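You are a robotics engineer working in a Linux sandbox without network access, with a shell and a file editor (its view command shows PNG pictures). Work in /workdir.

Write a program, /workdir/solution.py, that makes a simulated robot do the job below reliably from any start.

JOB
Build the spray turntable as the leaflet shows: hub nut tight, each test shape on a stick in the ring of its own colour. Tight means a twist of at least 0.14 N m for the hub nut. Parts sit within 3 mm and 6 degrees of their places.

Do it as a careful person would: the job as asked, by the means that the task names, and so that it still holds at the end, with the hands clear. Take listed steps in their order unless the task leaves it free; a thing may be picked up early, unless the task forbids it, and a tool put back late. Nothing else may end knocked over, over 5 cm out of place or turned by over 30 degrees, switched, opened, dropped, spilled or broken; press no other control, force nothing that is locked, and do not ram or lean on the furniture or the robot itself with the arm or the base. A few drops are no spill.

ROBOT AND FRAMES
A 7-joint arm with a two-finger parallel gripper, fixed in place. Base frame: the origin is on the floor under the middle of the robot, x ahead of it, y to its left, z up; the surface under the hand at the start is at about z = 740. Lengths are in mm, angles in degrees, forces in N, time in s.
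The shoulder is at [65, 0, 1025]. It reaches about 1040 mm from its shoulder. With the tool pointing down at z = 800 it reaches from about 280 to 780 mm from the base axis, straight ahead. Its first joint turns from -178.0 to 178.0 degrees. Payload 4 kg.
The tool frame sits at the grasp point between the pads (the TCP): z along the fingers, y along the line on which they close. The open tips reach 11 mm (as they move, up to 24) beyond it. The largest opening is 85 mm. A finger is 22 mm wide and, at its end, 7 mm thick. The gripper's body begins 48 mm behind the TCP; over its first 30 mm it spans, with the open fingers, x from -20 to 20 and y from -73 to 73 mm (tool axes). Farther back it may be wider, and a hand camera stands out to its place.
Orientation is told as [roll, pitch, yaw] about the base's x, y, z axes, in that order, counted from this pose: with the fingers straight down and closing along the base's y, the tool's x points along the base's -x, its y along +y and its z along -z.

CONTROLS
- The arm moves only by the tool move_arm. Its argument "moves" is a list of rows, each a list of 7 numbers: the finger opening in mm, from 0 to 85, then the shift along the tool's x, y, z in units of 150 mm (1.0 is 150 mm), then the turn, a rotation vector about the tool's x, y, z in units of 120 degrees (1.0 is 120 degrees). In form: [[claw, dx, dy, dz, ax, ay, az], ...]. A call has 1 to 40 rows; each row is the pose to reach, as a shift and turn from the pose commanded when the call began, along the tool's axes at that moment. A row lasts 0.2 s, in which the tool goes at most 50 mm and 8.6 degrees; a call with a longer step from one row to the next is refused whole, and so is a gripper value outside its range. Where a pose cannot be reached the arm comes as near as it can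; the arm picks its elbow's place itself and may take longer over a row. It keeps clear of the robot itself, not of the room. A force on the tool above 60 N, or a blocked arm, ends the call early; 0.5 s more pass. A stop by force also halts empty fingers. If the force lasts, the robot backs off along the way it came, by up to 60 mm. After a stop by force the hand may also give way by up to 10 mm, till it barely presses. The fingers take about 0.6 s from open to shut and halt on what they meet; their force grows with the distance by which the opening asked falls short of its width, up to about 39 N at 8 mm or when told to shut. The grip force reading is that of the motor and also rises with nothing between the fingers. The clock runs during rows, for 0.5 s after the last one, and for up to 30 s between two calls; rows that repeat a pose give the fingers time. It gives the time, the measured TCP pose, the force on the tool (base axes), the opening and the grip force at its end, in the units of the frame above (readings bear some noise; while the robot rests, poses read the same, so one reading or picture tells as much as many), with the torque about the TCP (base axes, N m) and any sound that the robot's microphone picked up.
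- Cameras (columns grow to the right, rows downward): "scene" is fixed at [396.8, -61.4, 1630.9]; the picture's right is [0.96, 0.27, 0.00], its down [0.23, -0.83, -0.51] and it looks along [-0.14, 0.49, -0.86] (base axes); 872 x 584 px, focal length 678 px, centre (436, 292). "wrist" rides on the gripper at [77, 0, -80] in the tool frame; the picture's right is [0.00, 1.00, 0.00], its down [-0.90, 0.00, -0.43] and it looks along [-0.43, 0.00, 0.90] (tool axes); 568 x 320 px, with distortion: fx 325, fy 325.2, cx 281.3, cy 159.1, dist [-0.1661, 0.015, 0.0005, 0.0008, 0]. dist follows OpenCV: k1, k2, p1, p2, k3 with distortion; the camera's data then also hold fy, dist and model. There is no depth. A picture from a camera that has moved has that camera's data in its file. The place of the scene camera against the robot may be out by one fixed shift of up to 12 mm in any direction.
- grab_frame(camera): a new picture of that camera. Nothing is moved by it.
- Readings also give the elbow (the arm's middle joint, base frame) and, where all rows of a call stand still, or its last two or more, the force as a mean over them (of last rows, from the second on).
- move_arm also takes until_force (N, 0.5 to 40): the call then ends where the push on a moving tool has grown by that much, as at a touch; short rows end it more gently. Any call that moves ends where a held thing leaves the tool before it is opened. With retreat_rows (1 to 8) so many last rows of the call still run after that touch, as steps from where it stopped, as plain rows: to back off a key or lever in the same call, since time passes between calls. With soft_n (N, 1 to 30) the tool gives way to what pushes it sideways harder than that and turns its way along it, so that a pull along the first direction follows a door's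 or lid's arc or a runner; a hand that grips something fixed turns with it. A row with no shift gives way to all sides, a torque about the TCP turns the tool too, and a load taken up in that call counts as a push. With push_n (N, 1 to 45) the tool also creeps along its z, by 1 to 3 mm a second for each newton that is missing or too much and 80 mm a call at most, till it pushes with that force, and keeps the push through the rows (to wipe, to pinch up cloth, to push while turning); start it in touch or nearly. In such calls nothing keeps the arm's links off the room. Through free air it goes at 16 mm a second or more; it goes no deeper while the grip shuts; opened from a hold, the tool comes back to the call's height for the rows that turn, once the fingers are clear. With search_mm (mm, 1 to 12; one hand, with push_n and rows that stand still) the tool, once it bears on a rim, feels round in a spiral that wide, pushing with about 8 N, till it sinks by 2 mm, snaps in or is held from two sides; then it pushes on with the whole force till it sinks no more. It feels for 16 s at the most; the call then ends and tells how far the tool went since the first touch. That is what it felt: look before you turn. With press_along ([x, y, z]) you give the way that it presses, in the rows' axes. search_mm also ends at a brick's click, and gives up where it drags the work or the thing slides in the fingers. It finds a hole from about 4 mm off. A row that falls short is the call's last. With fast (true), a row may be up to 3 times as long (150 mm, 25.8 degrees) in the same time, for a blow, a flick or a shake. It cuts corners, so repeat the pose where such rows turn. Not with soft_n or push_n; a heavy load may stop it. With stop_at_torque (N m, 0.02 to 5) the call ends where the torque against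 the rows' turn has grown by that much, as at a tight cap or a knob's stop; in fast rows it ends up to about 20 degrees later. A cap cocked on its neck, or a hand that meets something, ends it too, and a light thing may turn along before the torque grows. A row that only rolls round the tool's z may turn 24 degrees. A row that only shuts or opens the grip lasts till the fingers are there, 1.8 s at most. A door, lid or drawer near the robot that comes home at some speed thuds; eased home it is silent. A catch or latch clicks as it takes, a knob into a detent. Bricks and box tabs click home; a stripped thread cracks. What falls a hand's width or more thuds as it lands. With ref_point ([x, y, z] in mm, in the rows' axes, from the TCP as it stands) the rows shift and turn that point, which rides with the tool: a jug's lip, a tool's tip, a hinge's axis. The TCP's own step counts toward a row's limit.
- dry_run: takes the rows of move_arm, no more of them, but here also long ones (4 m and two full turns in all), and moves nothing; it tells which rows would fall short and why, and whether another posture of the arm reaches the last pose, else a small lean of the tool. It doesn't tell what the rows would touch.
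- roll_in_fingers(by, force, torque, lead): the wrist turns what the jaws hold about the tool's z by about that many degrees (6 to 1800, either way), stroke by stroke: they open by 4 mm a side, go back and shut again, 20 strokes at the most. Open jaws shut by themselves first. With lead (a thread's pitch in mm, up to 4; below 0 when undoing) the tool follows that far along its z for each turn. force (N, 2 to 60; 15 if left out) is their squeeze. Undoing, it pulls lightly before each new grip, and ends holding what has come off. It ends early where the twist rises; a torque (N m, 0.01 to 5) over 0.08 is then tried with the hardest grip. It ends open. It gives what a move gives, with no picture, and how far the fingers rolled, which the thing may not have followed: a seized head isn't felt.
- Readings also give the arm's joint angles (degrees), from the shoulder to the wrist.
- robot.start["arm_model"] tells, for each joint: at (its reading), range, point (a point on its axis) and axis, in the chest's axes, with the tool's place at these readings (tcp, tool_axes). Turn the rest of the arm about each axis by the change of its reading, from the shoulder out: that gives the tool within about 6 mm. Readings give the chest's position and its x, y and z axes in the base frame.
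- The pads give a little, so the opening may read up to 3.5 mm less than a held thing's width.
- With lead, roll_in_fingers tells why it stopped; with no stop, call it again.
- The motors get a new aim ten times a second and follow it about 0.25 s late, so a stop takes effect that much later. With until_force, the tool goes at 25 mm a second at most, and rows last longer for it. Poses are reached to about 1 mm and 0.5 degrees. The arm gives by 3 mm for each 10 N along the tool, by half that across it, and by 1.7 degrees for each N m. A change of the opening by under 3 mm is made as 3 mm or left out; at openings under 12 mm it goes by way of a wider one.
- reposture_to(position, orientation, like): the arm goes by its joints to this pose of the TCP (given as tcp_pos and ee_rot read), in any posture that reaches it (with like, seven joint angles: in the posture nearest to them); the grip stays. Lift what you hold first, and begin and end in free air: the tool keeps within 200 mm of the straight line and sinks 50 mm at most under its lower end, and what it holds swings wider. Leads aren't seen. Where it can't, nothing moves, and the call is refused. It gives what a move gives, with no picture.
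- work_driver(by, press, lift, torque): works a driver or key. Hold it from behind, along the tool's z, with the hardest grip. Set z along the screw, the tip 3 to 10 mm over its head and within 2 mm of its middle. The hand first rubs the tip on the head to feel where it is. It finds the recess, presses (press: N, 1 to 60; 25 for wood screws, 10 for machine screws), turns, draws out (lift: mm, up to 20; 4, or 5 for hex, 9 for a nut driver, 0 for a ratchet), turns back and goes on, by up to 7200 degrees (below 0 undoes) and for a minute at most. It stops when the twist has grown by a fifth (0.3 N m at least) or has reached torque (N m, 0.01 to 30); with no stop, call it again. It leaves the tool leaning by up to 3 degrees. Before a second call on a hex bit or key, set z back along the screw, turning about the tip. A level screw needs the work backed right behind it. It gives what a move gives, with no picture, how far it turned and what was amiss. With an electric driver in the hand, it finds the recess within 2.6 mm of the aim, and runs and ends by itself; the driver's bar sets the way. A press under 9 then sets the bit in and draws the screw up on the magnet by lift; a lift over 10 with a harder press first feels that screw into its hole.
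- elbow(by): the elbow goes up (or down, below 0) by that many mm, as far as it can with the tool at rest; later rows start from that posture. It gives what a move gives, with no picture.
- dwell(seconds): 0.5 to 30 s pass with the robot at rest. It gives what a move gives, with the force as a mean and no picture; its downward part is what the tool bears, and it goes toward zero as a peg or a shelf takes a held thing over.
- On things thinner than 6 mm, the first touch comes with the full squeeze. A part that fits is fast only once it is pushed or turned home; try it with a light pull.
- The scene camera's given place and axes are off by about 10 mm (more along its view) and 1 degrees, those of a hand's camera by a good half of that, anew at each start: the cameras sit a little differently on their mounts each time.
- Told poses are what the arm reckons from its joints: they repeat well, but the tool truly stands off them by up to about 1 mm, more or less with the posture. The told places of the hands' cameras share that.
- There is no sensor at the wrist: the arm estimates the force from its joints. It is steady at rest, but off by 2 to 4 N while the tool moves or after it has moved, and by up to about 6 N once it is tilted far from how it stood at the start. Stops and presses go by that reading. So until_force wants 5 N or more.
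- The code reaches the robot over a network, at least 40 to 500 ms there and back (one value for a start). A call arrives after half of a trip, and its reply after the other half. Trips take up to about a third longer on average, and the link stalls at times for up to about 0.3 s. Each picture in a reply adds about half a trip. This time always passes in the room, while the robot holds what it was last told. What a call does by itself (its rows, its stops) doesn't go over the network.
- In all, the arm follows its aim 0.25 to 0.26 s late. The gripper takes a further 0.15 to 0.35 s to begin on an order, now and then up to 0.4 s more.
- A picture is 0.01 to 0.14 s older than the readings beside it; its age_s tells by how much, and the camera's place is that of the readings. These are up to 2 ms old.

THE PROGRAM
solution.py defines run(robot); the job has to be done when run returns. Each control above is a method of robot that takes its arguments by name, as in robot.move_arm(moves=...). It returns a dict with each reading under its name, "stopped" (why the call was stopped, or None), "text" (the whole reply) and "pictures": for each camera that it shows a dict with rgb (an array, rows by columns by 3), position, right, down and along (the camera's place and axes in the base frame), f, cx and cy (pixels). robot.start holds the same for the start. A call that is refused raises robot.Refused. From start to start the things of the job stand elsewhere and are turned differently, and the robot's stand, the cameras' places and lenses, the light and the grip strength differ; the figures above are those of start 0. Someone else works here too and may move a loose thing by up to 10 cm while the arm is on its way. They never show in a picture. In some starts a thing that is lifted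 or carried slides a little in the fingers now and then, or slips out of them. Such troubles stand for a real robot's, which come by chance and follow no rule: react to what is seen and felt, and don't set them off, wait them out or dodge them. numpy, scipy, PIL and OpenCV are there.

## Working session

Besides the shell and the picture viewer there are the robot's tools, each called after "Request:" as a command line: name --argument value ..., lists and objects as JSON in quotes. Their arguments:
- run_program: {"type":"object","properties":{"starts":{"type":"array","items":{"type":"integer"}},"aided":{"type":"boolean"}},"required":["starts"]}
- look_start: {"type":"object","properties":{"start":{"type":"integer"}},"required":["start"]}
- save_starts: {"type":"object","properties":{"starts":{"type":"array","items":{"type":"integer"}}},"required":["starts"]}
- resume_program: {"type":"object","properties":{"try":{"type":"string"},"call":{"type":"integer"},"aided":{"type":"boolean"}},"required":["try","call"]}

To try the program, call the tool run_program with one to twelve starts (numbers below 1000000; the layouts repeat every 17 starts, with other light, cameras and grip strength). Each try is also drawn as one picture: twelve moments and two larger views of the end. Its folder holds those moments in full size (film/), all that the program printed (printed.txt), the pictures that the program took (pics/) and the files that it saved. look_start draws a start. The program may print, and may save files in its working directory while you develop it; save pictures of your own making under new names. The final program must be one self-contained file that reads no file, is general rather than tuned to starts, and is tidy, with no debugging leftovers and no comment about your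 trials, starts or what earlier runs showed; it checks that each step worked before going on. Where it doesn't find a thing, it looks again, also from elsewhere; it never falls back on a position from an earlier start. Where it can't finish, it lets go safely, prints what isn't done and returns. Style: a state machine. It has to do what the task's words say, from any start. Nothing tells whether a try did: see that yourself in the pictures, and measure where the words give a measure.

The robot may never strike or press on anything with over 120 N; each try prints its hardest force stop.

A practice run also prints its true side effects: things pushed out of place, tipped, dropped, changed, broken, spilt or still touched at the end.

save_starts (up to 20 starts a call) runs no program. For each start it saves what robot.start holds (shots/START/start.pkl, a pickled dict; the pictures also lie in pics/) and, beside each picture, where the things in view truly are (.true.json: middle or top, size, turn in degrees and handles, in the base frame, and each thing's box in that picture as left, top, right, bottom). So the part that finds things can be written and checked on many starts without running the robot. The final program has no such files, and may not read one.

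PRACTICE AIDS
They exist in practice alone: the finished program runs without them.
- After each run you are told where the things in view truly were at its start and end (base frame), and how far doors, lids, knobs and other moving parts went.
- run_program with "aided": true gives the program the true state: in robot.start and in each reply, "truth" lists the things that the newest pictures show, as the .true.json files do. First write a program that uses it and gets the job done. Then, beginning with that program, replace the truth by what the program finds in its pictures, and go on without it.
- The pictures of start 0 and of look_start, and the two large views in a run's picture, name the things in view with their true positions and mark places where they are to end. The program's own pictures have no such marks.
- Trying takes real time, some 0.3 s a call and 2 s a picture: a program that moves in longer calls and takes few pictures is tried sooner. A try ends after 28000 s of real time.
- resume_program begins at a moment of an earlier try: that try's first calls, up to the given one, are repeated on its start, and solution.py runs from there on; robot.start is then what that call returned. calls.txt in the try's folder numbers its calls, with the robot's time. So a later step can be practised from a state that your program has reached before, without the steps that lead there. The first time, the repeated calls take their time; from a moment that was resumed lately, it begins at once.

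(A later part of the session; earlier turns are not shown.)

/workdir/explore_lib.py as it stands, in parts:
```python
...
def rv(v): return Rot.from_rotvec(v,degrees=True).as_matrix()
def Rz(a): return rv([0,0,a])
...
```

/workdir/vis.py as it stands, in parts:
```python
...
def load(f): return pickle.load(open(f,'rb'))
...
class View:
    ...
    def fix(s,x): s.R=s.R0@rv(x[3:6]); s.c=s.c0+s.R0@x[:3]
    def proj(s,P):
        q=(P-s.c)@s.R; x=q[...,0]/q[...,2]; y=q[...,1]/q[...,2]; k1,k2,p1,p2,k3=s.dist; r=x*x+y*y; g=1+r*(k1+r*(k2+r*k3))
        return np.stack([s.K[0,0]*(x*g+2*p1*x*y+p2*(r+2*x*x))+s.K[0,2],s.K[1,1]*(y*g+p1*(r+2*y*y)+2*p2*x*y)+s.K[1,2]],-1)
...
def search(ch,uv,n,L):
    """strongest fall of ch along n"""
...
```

View /workdir/v/a.png

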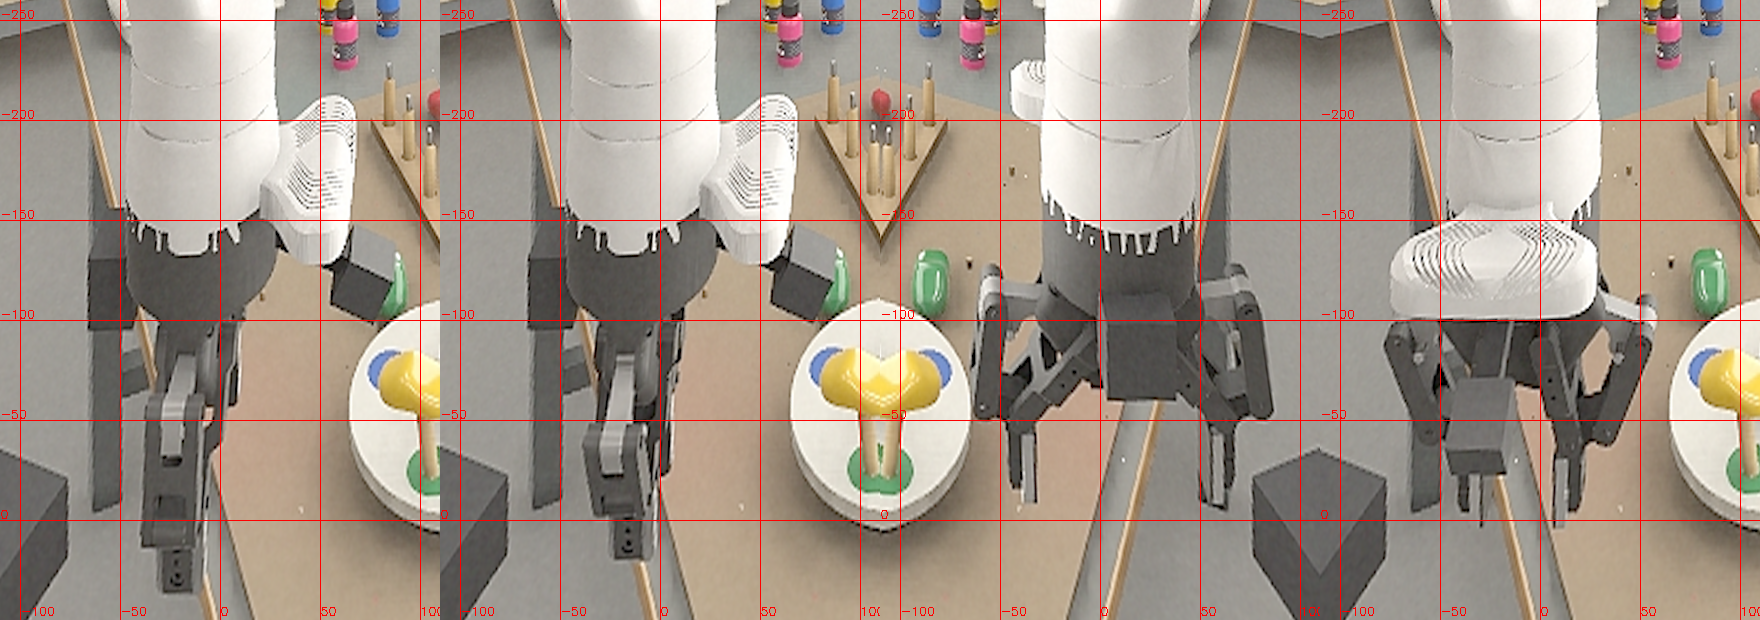

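View /workdir/v/b.png

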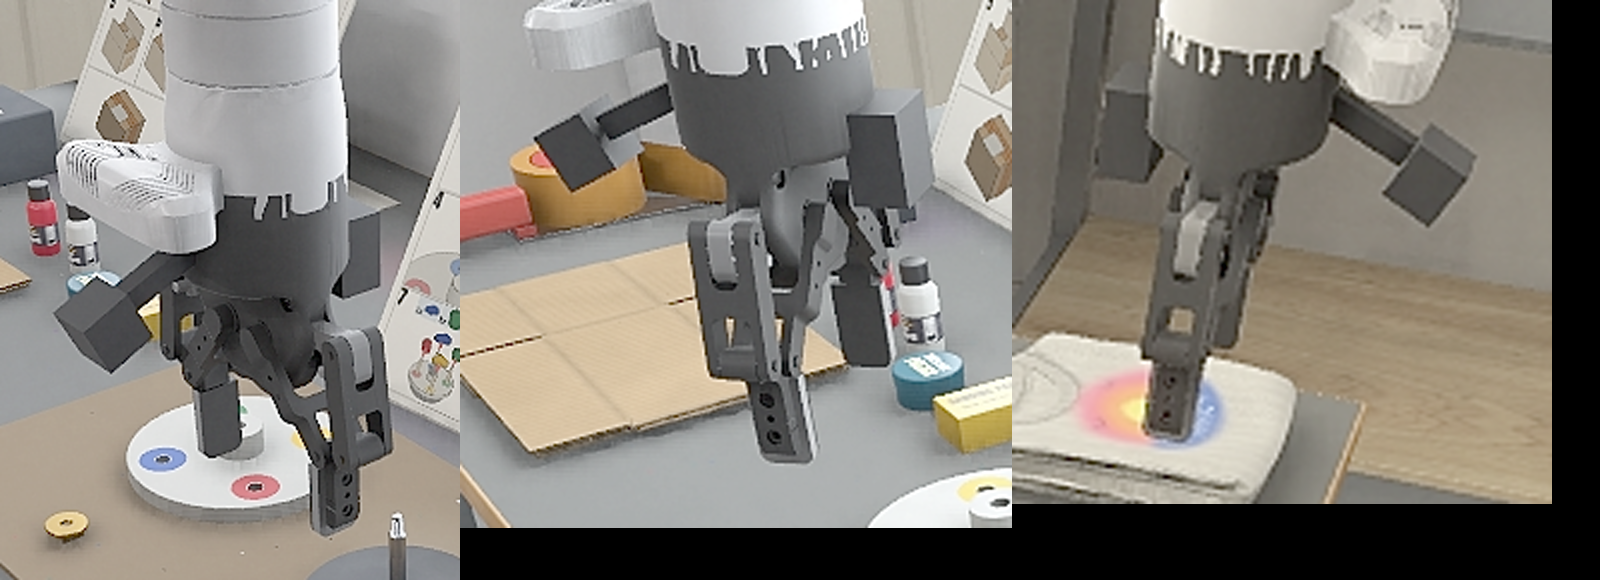

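```bash
cd /workdir; cat > fitshape.py <<'E'
from vis import *
from scipy.interpolate import PchipInterpolator
KX=np.array([-34,-33,-30,-26,-20,-13,-8,-4,0,5,12,20,26,30,33,34.])
def surface(w,h,n,boss_r,boss_h,cx):
    xs=-34*np.cos(np.linspace(0,np.pi,120)); a=np.linspace(0,np.pi,81)
    W=PchipInterpolator(KX,w)(xs)[:,None]; H=PchipInterpolator(KX,h)(xs)[:,None]
    c,s=np.cos(a),np.abs(np.sin(a))
    body=np.stack([xs[:,None]+0*a,W*np.sign(c)*np.abs(c)**n[0],boss_h+H*s**n[1]],-1).reshape(-1,3)
    b=np.arange(48)*np.pi/24
    boss=np.vstack([np.c_[cx+r*np.cos(b),r*np.sin(b),z+0*b] for r,z in [(boss_r-.7,0)]+[(boss_r,z) for z in np.linspace(.7,boss_h,12)]])
    return np.vstack([body,boss])
def unpack(x): return surface(x[:16],x[16:32],x[32:34],x[34],x[35],x[36])
sets=[('runs/006_start11/car*.pkl',lambda r:np.minimum(r[...,0],r[...,1]*1.15)-r[...,2],62),('runs/010_start9/up*.pkl',lambda r:r[...,2]-r[...,0],22)]
VS=[]
for pat,f,thr in sets:
    L=[]
    for fn in sorted(glob.glob(pat)):
        v=View(load(fn),src='tcp'); ch=f(v.rgb); m=(ch>thr).astype(np.uint8); m=cv2.morphologyEx(m,cv2.MORPH_OPEN,np.ones((3,3)))
        cs=cv2.findContours(m,cv2.RETR_EXTERNAL,cv2.CHAIN_APPROX_NONE)[0]
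        c=max([c for c in cs if np.linalg.norm(c[:,0].mean(0)-[284,160])<60],key=cv2.contourArea)[:,0].astype(float)
        from scipy.ndimage import gaussian_filter1d as gf
        cs=gf(c,2.5,axis=0,mode='wrap'); t=np.roll(cs,-1,0)-np.roll(cs,1,0); n=np.c_[-t[:,1],t[:,0]]; n/=np.linalg.norm(n,axis=1,keepdims=True)
        if ((cs-cs.mean(0))*n).sum()<0:n=-n
        e,w=search(ch,cs[::4],n[::4],2.5); k=w>6
        L.append((v,e[k],n[::4][k]))
    VS.append(L)
x=np.r_[[3,6,11,14.5,17,17,16.5,16,15.5,15.5,16,16,14,11,6,3],[4,7,11,14,17,20,22,21.5,19,15,12.5,11,9,7.5,5,3],.6,.6,7.5,12,0,
        401,219,746,0,0,0, 580,110,770,0,0,0, -9.07,2.07,-3.31,0.24,-0.27,-1.14, 0,0,0,0,0,0]
import itertools
def poses(x,base): return [(x[37:40],rv(x[40:43])@Rz(88)),(x[43:46],rv(x[46:49])@base)]
def assoc(x,base,sets_,lim):
    S=unpack(x); A=[]
    for k in sets_:
        t,R=poses(x,base)[k]
        for v,e,n in VS[k]:
            v.fix(x[49+6*k:55+6*k]); uv=v.proj(S@R.T+t)
            T=np.c_[-n[:,1],n[:,0]]; dn=uv@n.T-(e*n).sum(1); dt=uv@T.T-(e*T).sum(1)
            sc=np.where((abs(dt)<max(.8,lim/3))&(dn<lim),dn,-1e3); i=sc.argmax(0); good=sc.max(0)>-lim
            A.append((k,v,e[good],n[good],i[good]))
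    return A
def res(x,base,A):
    S=unpack(x); P=poses(x,base); out=[]
    for k,v,e,n,i in A:
        v.fix(x[49+6*k:55+6*k]); t,R=P[k]; out.append(((v.proj(S[i]@R.T+t)-e)*n).sum(1))
    return np.concatenate(out)
def fit(x,base,sets_,free,lims):
    x0=x.copy()
    for lim in lims:
        A=assoc(x,base,sets_,lim)
        def f(y):
            z=x.copy(); z[free]=y; return np.r_[res(z,base,A),(z-x0)[free]*.03]
        x=x.copy(); r=least_squares(f,x[free],loss='soft_l1',f_scale=lim/8,max_nfev=8); x[free]=r.x
    e=res(x,base,A); return x,np.median(abs(e))*1.48,len(e)
x,e,n=fit(x,np.eye(3),[0],list(range(34))+[37,38,42],[8,6,4,3,3]); print(e,n,x[:43])
best=None
for p in (155,-155):
    base=Rz(-169)@rv([0,p,0]); y=x.copy(); y[43:46]=np.array([580,110,754])-base@[0,0,17]
    for alt in (0,180):
        b=Rz(alt)@base; y[43:46]=np.array([580,110,754])-b@[0,0,17]
        z,e,n=fit(y,b,[1],list(range(43,49))+list(range(55,61)),[25,15,8,4]); print(p,alt,e,n,z[43:49],z[55:])
        if best is None or e<best[0]: best=(e,z,b)
_,x,base=best
x,e,n=fit(x,base,[0,1],list(range(36))+[37,38,39,42]+list(range(43,49))+list(range(55,61)),[5,4,3,3,2,2]); print(e,n); print(repr(x[:16]),repr(x[16:32]),x[32:]); t,R=poses(x,base)[1]; print(R,t+R@[0,0,17],(unpack(x)@R.T+t)[:,2].min())
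E
time python3 fitshape.py
```

```text
0.5223439795785321 1307 [ -0.82   4.49  10.36  13.61  16.2   17.03  16.79  16.42  16.27  16.53  17.09  16.23  13.66  10.32   4.29  -0.09  -0.27   5.25   9.68  12.23  14.88  19.17  21.21  21.31  19.91  17.06  13.48  11.06
   9.21   7.57   2.35  -0.21   0.42   0.81   7.5   12.     0.   401.06 218.99 746.     0.     0.    -0.14]
155 0 0.9808766285636883 1071 [576.76 104.64 770.7   23.15 -37.85  -0.55] [ 2.38  5.94 -3.46  0.23  0.02  0.18]
155 180 0.44415116401057003 1095 [576.09 104.3  770.03  13.37   9.52   6.03] [ 1.32  4.48 -2.39 -0.23  0.4   0.02]
-155 0 0.9519012860567687 1068 [576.75 104.57 770.69  12.37  10.64   6.02] [ 2.3   5.76 -3.45  0.17  0.05  0.15]
-155 180 0.4443460507513949 1095 [576.09 104.3  770.04  24.32 -38.95  -0.86] [ 1.32  4.47 -2.4  -0.23  0.4   0.03]
0.39835010516405583 2387
array([-0.15,  4.13, 10.25, 13.53, 16.09, 16.95, 16.72, 16.32, 16.16, 16.4 , 16.98, 16.09, 13.52, 10.21,  3.98, -0.94]) array([-0.6 ,  4.79, 10.64, 12.97, 15.92, 19.78, 21.96, 22.09, 20.73, 17.92, 14.23, 11.85,  9.93,  8.02,  2.53,  0.24]) [  0.61   0.61   7.74  12.02   0.   401.06 218.99 745.64   0.     0.    -0.17 576.09 104.05 770.02  13.89   9.53   6.28  -9.07   2.07  -3.31   0.24  -0.27  -1.14   1.13   3.94  -2.08  -0.4    0.47
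  -0.03]
[[-0.93 -0.27  0.24]
 [-0.18  0.92  0.34]
 [-0.31  0.27 -0.91]] [580.16 109.81 754.55] 738.4574996238576
real	0m14.162s
user	0m26.675s
sys	0m0.667s
```

```bash
cd /workdir; ls; cat explore_lib.py; cat vis.py; cat fitshape.py; cat mont.py pr.sh lst.py
```

```text
explore_lib.py
fitshape.py
lst.py
mont.py
pics
pr.sh
runs
shots
solution.py
start0
v
vis.py
import numpy as np, cv2, json, pickle
from scipy.spatial.transform import Rotation as Rot
np.set_printoptions(precision=2,suppress=True,linewidth=200)
R0=np.diag([-1.,1,-1]); UP=np.array([0,0,1.])
def rot_of(rpy): return Rot.from_euler('xyz',rpy,degrees=True).as_matrix()@R0
def rpy_of(R): return Rot.from_matrix(R@R0).as_euler('xyz',degrees=True)
def rv(v): return Rot.from_rotvec(v,degrees=True).as_matrix()
def Rz(a): return rv([0,0,a])
def wrap(a): return (a+180)%360-180
SH=np.array([60,0,1024.8])
def ik(p,R):
    w=p-309.5*R[:,2]-SH; az=np.degrees(np.arctan2(w[1],w[0])); r=np.hypot(w[0],w[1]); d=np.linalg.norm(w)
    a,b=420.75,314.3
    if d>a+b-1: return None
    q4=np.degrees(np.arccos((d*d-a*a-b*b)/(2*a*b)))
    q2=np.degrees(np.arctan2(r,w[2])-np.arctan2(b*np.sin(np.radians(q4)),a+b*np.cos(np.radians(q4))))
    M=(Rz(az)@rv([0,q2+q4,0])).T@R@np.diag([-1,-1,1.])
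    e=Rot.from_matrix(M).as_euler('ZYZ',degrees=True)
    return np.array([az,q2,0,q4,-e[0],e[1],-e[2]])
def split(p,R):
    z=R[:,2]; ax=np.cross(-UP,z); s=np.linalg.norm(ax)
    t=ax/max(s,1e-9)*np.degrees(np.arctan2(s,-z[2]))
    M=rv(t).T@R@R0; yaw=np.degrees(np.arctan2(M[1,0],M[0,0]))
    w=p-309.5*z-SH; mid=np.degrees(np.arctan2(w[1],w[0]))-180
    return t,mid+wrap(yaw-mid)
class Arm:
    def __init__(s,robot):
        s.r=robot; s.last=robot.start; s.sync(); s.claw=85.; s.tp,s.tR=s.p,s.R; s.log={}; s.verbose=True
    def sync(s):
        s.p=np.array(s.last['tcp_pos'],float); s.R=rot_of(s.last['ee_rot'])
    def rows(s,p,R,claw,step=40):
        t0,y0=split(s.p,s.R); t1,y1=split(p,R)
        n=int(max(1,np.ceil(np.linalg.norm(p-s.p)/step),np.ceil((np.linalg.norm(t1-t0)+abs(y1-y0))/8)))
        return [(s.p+(p-s.p)*k/n, rv(t0+(t1-t0)*k/n)@Rz(y0+(y1-y0)*k/n)@R0) for k in range(1,n+1)]
    def go(s,p=None,R=None,claw=None,step=40,hold=1,**kw):
        p=s.tp if p is None else np.array(p,float); R=s.tR if R is None else R
        s.tp,s.tR=p,R
        if claw is not None: s.claw=claw
        while True:
            P=s.rows(p,R,s.claw,step); more=len(P)>20 and np.linalg.norm(Rot.from_matrix(s.R.T@P[19][1]).as_rotvec(degrees=True))>100 or len(P)+hold>40
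            P=P[:20] if more else P+[P[-1]]*hold
            rows=[[float(x) for x in (s.claw,*(s.R.T@(a-s.p)/150),*(Rot.from_matrix(s.R.T@B).as_rotvec(degrees=True)/120))] for a,B in P]
            s.last=s.r.move_arm(moves=rows,**kw); s.sync()
            if not more or s.last['stopped']: break
        s.show('go %s %s %s'%(np.round(p,1),np.round(rpy_of(R),1),kw or ''))
        return s.last
    def call(s,name,**kw):
        s.last=getattr(s.r,name)(**kw); s.sync(); s.tp,s.tR=s.p,s.R; s.show(name+str({k:v for k,v in kw.items() if k!='moves'})); return s.last
    def show(s,tag):
        if s.verbose: print(tag,'->',' | '.join(l for l in s.last['text'].split('\n') if not l.startswith(('chest','elbow','joints allow','truth'))))
    def snap(s,name,cam='wrist'):
        r=s.r.grab_frame(camera=cam); p=r['pictures'][cam]
        cv2.imwrite(name+'.png',p['rgb'][...,::-1]); s.truth=r.get('truth')
        pickle.dump(dict(r,last={k:v for k,v in s.last.items() if k!='pictures'}),open(name+'.pkl','wb')); return r
CAM=np.array([77,0,-80.]); LOOK=np.array([-0.43,0,0.903])
def view_pose(target,dist,az,lean):
    """camera stands toward azimuth az from the target, lean degrees off the vertical"""
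    R=Rz(az+180)@rv([0,25.5-lean,0])@R0
    c=np.array(target,float)-dist*(R@LOOK)
    return c-R@CAM,R
def ok(p,R):
    q=ik(p,R); return q is not None and abs(q[6])<165 and q[5]<112 and abs(q[4])<165 and q[3]>8 and q[3]<140
def thing(tr,name): return [t for t in (tr['things'] if isinstance(tr,dict) else tr) if t['name']==name]
def ext(w): 
    s=np.sin(np.radians(-5.3))+w/2/57.15; return 11+57.15*(np.sqrt(1-s*s)-0.7593)
def settle(a,p,R=None):
    a.go(p,R); 
    v=a.verbose; a.verbose=False
    for i in range(3):
        if np.linalg.norm(a.p-p)<0.35: break
        a.go(p,R)
    a.verbose=v; a.show('settled %d'%i)
def tr(a,*names):
    r=a.r.grab_frame(camera='scene')
    for t in (r['truth']['things'] if isinstance(r['truth'],dict) else r['truth']):
        if t['name'] in names: print('   TRUTH',t['name'],t['centre'],t['yaw'],t['tilt'],t['foot_top_z'])
import pickle,glob,numpy as np,cv2
from explore_lib import *
from scipy.optimize import least_squares
from scipy.ndimage import map_coordinates
def load(f): return pickle.load(open(f,'rb'))
MOUNT=np.array([[0,1,0],[-0.9027,0,-0.4303],[-0.4303,0,0.9027]]).T
class View:
    def __init__(s,d,cam='wrist',src='cam'):
        p=d['pictures'][cam]; s.rgb=p['rgb'].astype(np.float32); s.d=d
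        s.K=np.array([[p['f'],0,p['cx']],[0,p.get('fy',p['f']),p['cy']],[0,0,1]]); s.dist=np.array(p.get('dist',[0]*5),float)
        s.R0=Rot.from_matrix(np.array([p['right'],p['down'],p['along']]).T).as_matrix(); s.c0=np.array(p['position'],float)
        if src=='tcp': s.c0=np.array(d['last']['tcp_pos'])+s.R0@MOUNT.T@np.array([77,0,-80.])
        s.fix(np.zeros(6))
    def fix(s,x): s.R=s.R0@rv(x[3:6]); s.c=s.c0+s.R0@x[:3]
    def proj(s,P):
        q=(P-s.c)@s.R; x=q[...,0]/q[...,2]; y=q[...,1]/q[...,2]; k1,k2,p1,p2,k3=s.dist; r=x*x+y*y; g=1+r*(k1+r*(k2+r*k3))
        return np.stack([s.K[0,0]*(x*g+2*p1*x*y+p2*(r+2*x*x))+s.K[0,2],s.K[1,1]*(y*g+p1*(r+2*y*y)+2*p2*x*y)+s.K[1,2]],-1)
    def rays(s,uv):
        n=cv2.undistortPointsIter(np.asarray(uv,float).reshape(-1,1,2),s.K,s.dist,None,None,(3,40,1e-9))[:,0]
        d=np.c_[n,np.ones(len(n))]@s.R.T; return d/np.linalg.norm(d,axis=1,keepdims=True)
    def onz(s,uv,z):
        d=s.rays(uv); return s.c+d*((z-s.c[2])/d[:,2])[:,None]
def search(ch,uv,n,L):
    """strongest fall of ch along n"""
    t=np.arange(-L-1.5,L+1.51,0.25); P=uv[:,None]+n[:,None]*t[None,:,None]
    v=map_coordinates(ch,[P[...,1],P[...,0]],order=1,mode='nearest')
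    from scipy.ndimage import gaussian_filter1d
    g=-gaussian_filter1d(v,3,axis=1,order=1,mode='nearest')[:,5:-5]*4; t=t[5:-5]
    k=np.clip(g.argmax(1),1,len(t)-2); i=np.arange(len(k)); a,b,c=g[i,k-1],g[i,k],g[i,k+1]
    off=t[k]+0.25*np.clip(0.5*(a-c)/np.minimum(a-2*b+c,-1e-6),-1,1)
    ok=(b>=a)&(b>=c)&(uv[:,0]>L)&(uv[:,0]<ch.shape[1]-L)&(uv[:,1]>L)&(uv[:,1]<ch.shape[0]-L)
    return uv+n*off[:,None],b*ok
def circle(c,r,n=72):
    a=np.arange(n)*2*np.pi/n; u=np.c_[np.cos(a),np.sin(a),0*a]; return c+r*u,u
def normals(v,P,u):
    T=np.cross(UP,u); uv=v.proj(P); t=v.proj(P+0.1*T)-uv; n=np.c_[t[:,1],-t[:,0]]; n/=np.linalg.norm(n,axis=1,keepdims=True)
    return uv,n*np.sign(((v.proj(P+0.1*u)-uv)*n).sum(1))[:,None]
from vis import *
from scipy.interpolate import PchipInterpolator
KX=np.array([-34,-33,-30,-26,-20,-13,-8,-4,0,5,12,20,26,30,33,34.])
def surface(w,h,n,boss_r,boss_h,cx):
    xs=-34*np.cos(np.linspace(0,np.pi,120)); a=np.linspace(0,np.pi,81)
    W=PchipInterpolator(KX,w)(xs)[:,None]; H=PchipInterpolator(KX,h)(xs)[:,None]
    c,s=np.cos(a),np.abs(np.sin(a))
    body=np.stack([xs[:,None]+0*a,W*np.sign(c)*np.abs(c)**n[0],boss_h+H*s**n[1]],-1).reshape(-1,3)
    b=np.arange(48)*np.pi/24
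    boss=np.vstack([np.c_[cx+r*np.cos(b),r*np.sin(b),z+0*b] for r,z in [(boss_r-.7,0)]+[(boss_r,z) for z in np.linspace(.7,boss_h,12)]])
    return np.vstack([body,boss])
def unpack(x): return surface(x[:16],x[16:32],x[32:34],x[34],x[35],x[36])
sets=[('runs/006_start11/car*.pkl',lambda r:np.minimum(r[...,0],r[...,1]*1.15)-r[...,2],62),('runs/010_start9/up*.pkl',lambda r:r[...,2]-r[...,0],22)]
VS=[]
for pat,f,thr in sets:
    L=[]
    for fn in sorted(glob.glob(pat)):
        v=View(load(fn),src='tcp'); ch=f(v.rgb); m=(ch>thr).astype(np.uint8); m=cv2.morphologyEx(m,cv2.MORPH_OPEN,np.ones((3,3)))
        cs=cv2.findContours(m,cv2.RETR_EXTERNAL,cv2.CHAIN_APPROX_NONE)[0]
        c=max([c for c in cs if np.linalg.norm(c[:,0].mean(0)-[284,160])<60],key=cv2.contourArea)[:,0].astype(float)
        from scipy.ndimage import gaussian_filter1d as gf
        cs=gf(c,2.5,axis=0,mode='wrap'); t=np.roll(cs,-1,0)-np.roll(cs,1,0); n=np.c_[-t[:,1],t[:,0]]; n/=np.linalg.norm(n,axis=1,keepdims=True)
        if ((cs-cs.mean(0))*n).sum()<0:n=-n
        e,w=search(ch,cs[::4],n[::4],2.5); k=w>6
        L.append((v,e[k],n[::4][k]))
    VS.append(L)
x=np.r_[[3,6,11,14.5,17,17,16.5,16,15.5,15.5,16,16,14,11,6,3],[4,7,11,14,17,20,22,21.5,19,15,12.5,11,9,7.5,5,3],.6,.6,7.5,12,0,
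        401,219,746,0,0,0, 580,110,770,0,0,0, -9.07,2.07,-3.31,0.24,-0.27,-1.14, 0,0,0,0,0,0]
import itertools
def poses(x,base): return [(x[37:40],rv(x[40:43])@Rz(88)),(x[43:46],rv(x[46:49])@base)]
def assoc(x,base,sets_,lim):
    S=unpack(x); A=[]
    for k in sets_:
        t,R=poses(x,base)[k]
        for v,e,n in VS[k]:
            v.fix(x[49+6*k:55+6*k]); uv=v.proj(S@R.T+t)
            T=np.c_[-n[:,1],n[:,0]]; dn=uv@n.T-(e*n).sum(1); dt=uv@T.T-(e*T).sum(1)
            sc=np.where((abs(dt)<max(.8,lim/3))&(dn<lim),dn,-1e3); i=sc.argmax(0); good=sc.max(0)>-lim
            A.append((k,v,e[good],n[good],i[good]))
    return A
def res(x,base,A):
    S=unpack(x); P=poses(x,base); out=[]
    for k,v,e,n,i in A:
        v.fix(x[49+6*k:55+6*k]); t,R=P[k]; out.append(((v.proj(S[i]@R.T+t)-e)*n).sum(1))
    return np.concatenate(out)
def fit(x,base,sets_,free,lims):
    x0=x.copy()
    for lim in lims:
        A=assoc(x,base,sets_,lim)
        def f(y):
            z=x.copy(); z[free]=y; return np.r_[res(z,base,A),(z-x0)[free]*.03]
        x=x.copy(); r=least_squares(f,x[free],loss='soft_l1',f_scale=lim/8,max_nfev=8); x[free]=r.x
    e=res(x,base,A); return x,np.median(abs(e))*1.48,len(e)
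x,e,n=fit(x,np.eye(3),[0],list(range(34))+[37,38,42],[8,6,4,3,3]); print(e,n,x[:43])
best=None
for p in (155,-155):
    base=Rz(-169)@rv([0,p,0]); y=x.copy(); y[43:46]=np.array([580,110,754])-base@[0,0,17]
    for alt in (0,180):
        b=Rz(alt)@base; y[43:46]=np.array([580,110,754])-b@[0,0,17]
        z,e,n=fit(y,b,[1],list(range(43,49))+list(range(55,61)),[25,15,8,4]); print(p,alt,e,n,z[43:49],z[55:])
        if best is None or e<best[0]: best=(e,z,b)
_,x,base=best
x,e,n=fit(x,base,[0,1],list(range(36))+[37,38,39,42]+list(range(43,49))+list(range(55,61)),[5,4,3,3,2,2]); print(e,n); print(repr(x[:16]),repr(x[16:32]),x[32:]); t,R=poses(x,base)[1]; print(R,t+R@[0,0,17],(unpack(x)@R.T+t)[:,2].min())
import cv2,sys,numpy as np
out,cols,scale=sys.argv[1],int(sys.argv[2]),float(sys.argv[3])
ims=[cv2.imread(f) for f in sys.argv[4:]]
ims=[cv2.resize(i,None,fx=scale,fy=scale,interpolation=cv2.INTER_CUBIC if scale>1 else cv2.INTER_AREA) for i in ims]
h=max(i.shape[0] for i in ims);w=max(i.shape[1] for i in ims)
rows=(len(ims)+cols-1)//cols
M=np.zeros((rows*h,cols*w,3),np.uint8)
for k,i in enumerate(ims): M[k//cols*h:k//cols*h+i.shape[0],k%cols*w:k%cols*w+i.shape[1]]=i
cv2.imwrite(out,M)
#!/bin/bash
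# compact view of a printed.txt
sed -E 's/\| joint angles: \[[^]]*\]//; s/\| mean force: \[[^]]*\]//; s/wrist_force/F/; s/tcp_pos/p/; s/grasp_force/g/; s/; the commanded pose now.*//; s/  +/ /g' "$1" | grep -v '^settled' | cut -c1-${2:-260}
import json,pickle,sys
for s in (map(int,sys.argv[1:]) if len(sys.argv)>1 else range(17)):
    d=pickle.load(open(f'shots/{s}/start.pkl','rb'))
    print('== start',s,d['tcp_pos'],d['ee_rot'],'scene',d['pictures']['scene']['position'],d['pictures']['scene']['f'], d['pictures']['scene']['rgb'].shape, 'wrist f',d['pictures']['wrist']['f'], d['chest position'])
    th=json.load(open(f'shots/{s}/pics/000_scene.true.json'))['things']
    for t in sorted(th,key=lambda t:t['name']):
        print('   ',t['name'],t['centre'],t['size'],t['yaw'],t['tilt'],t['foot_top_z'],{k:v for k,v in t.items() if k not in('name','centre','size','yaw','tilt','foot_top_z','box')} or '')
```

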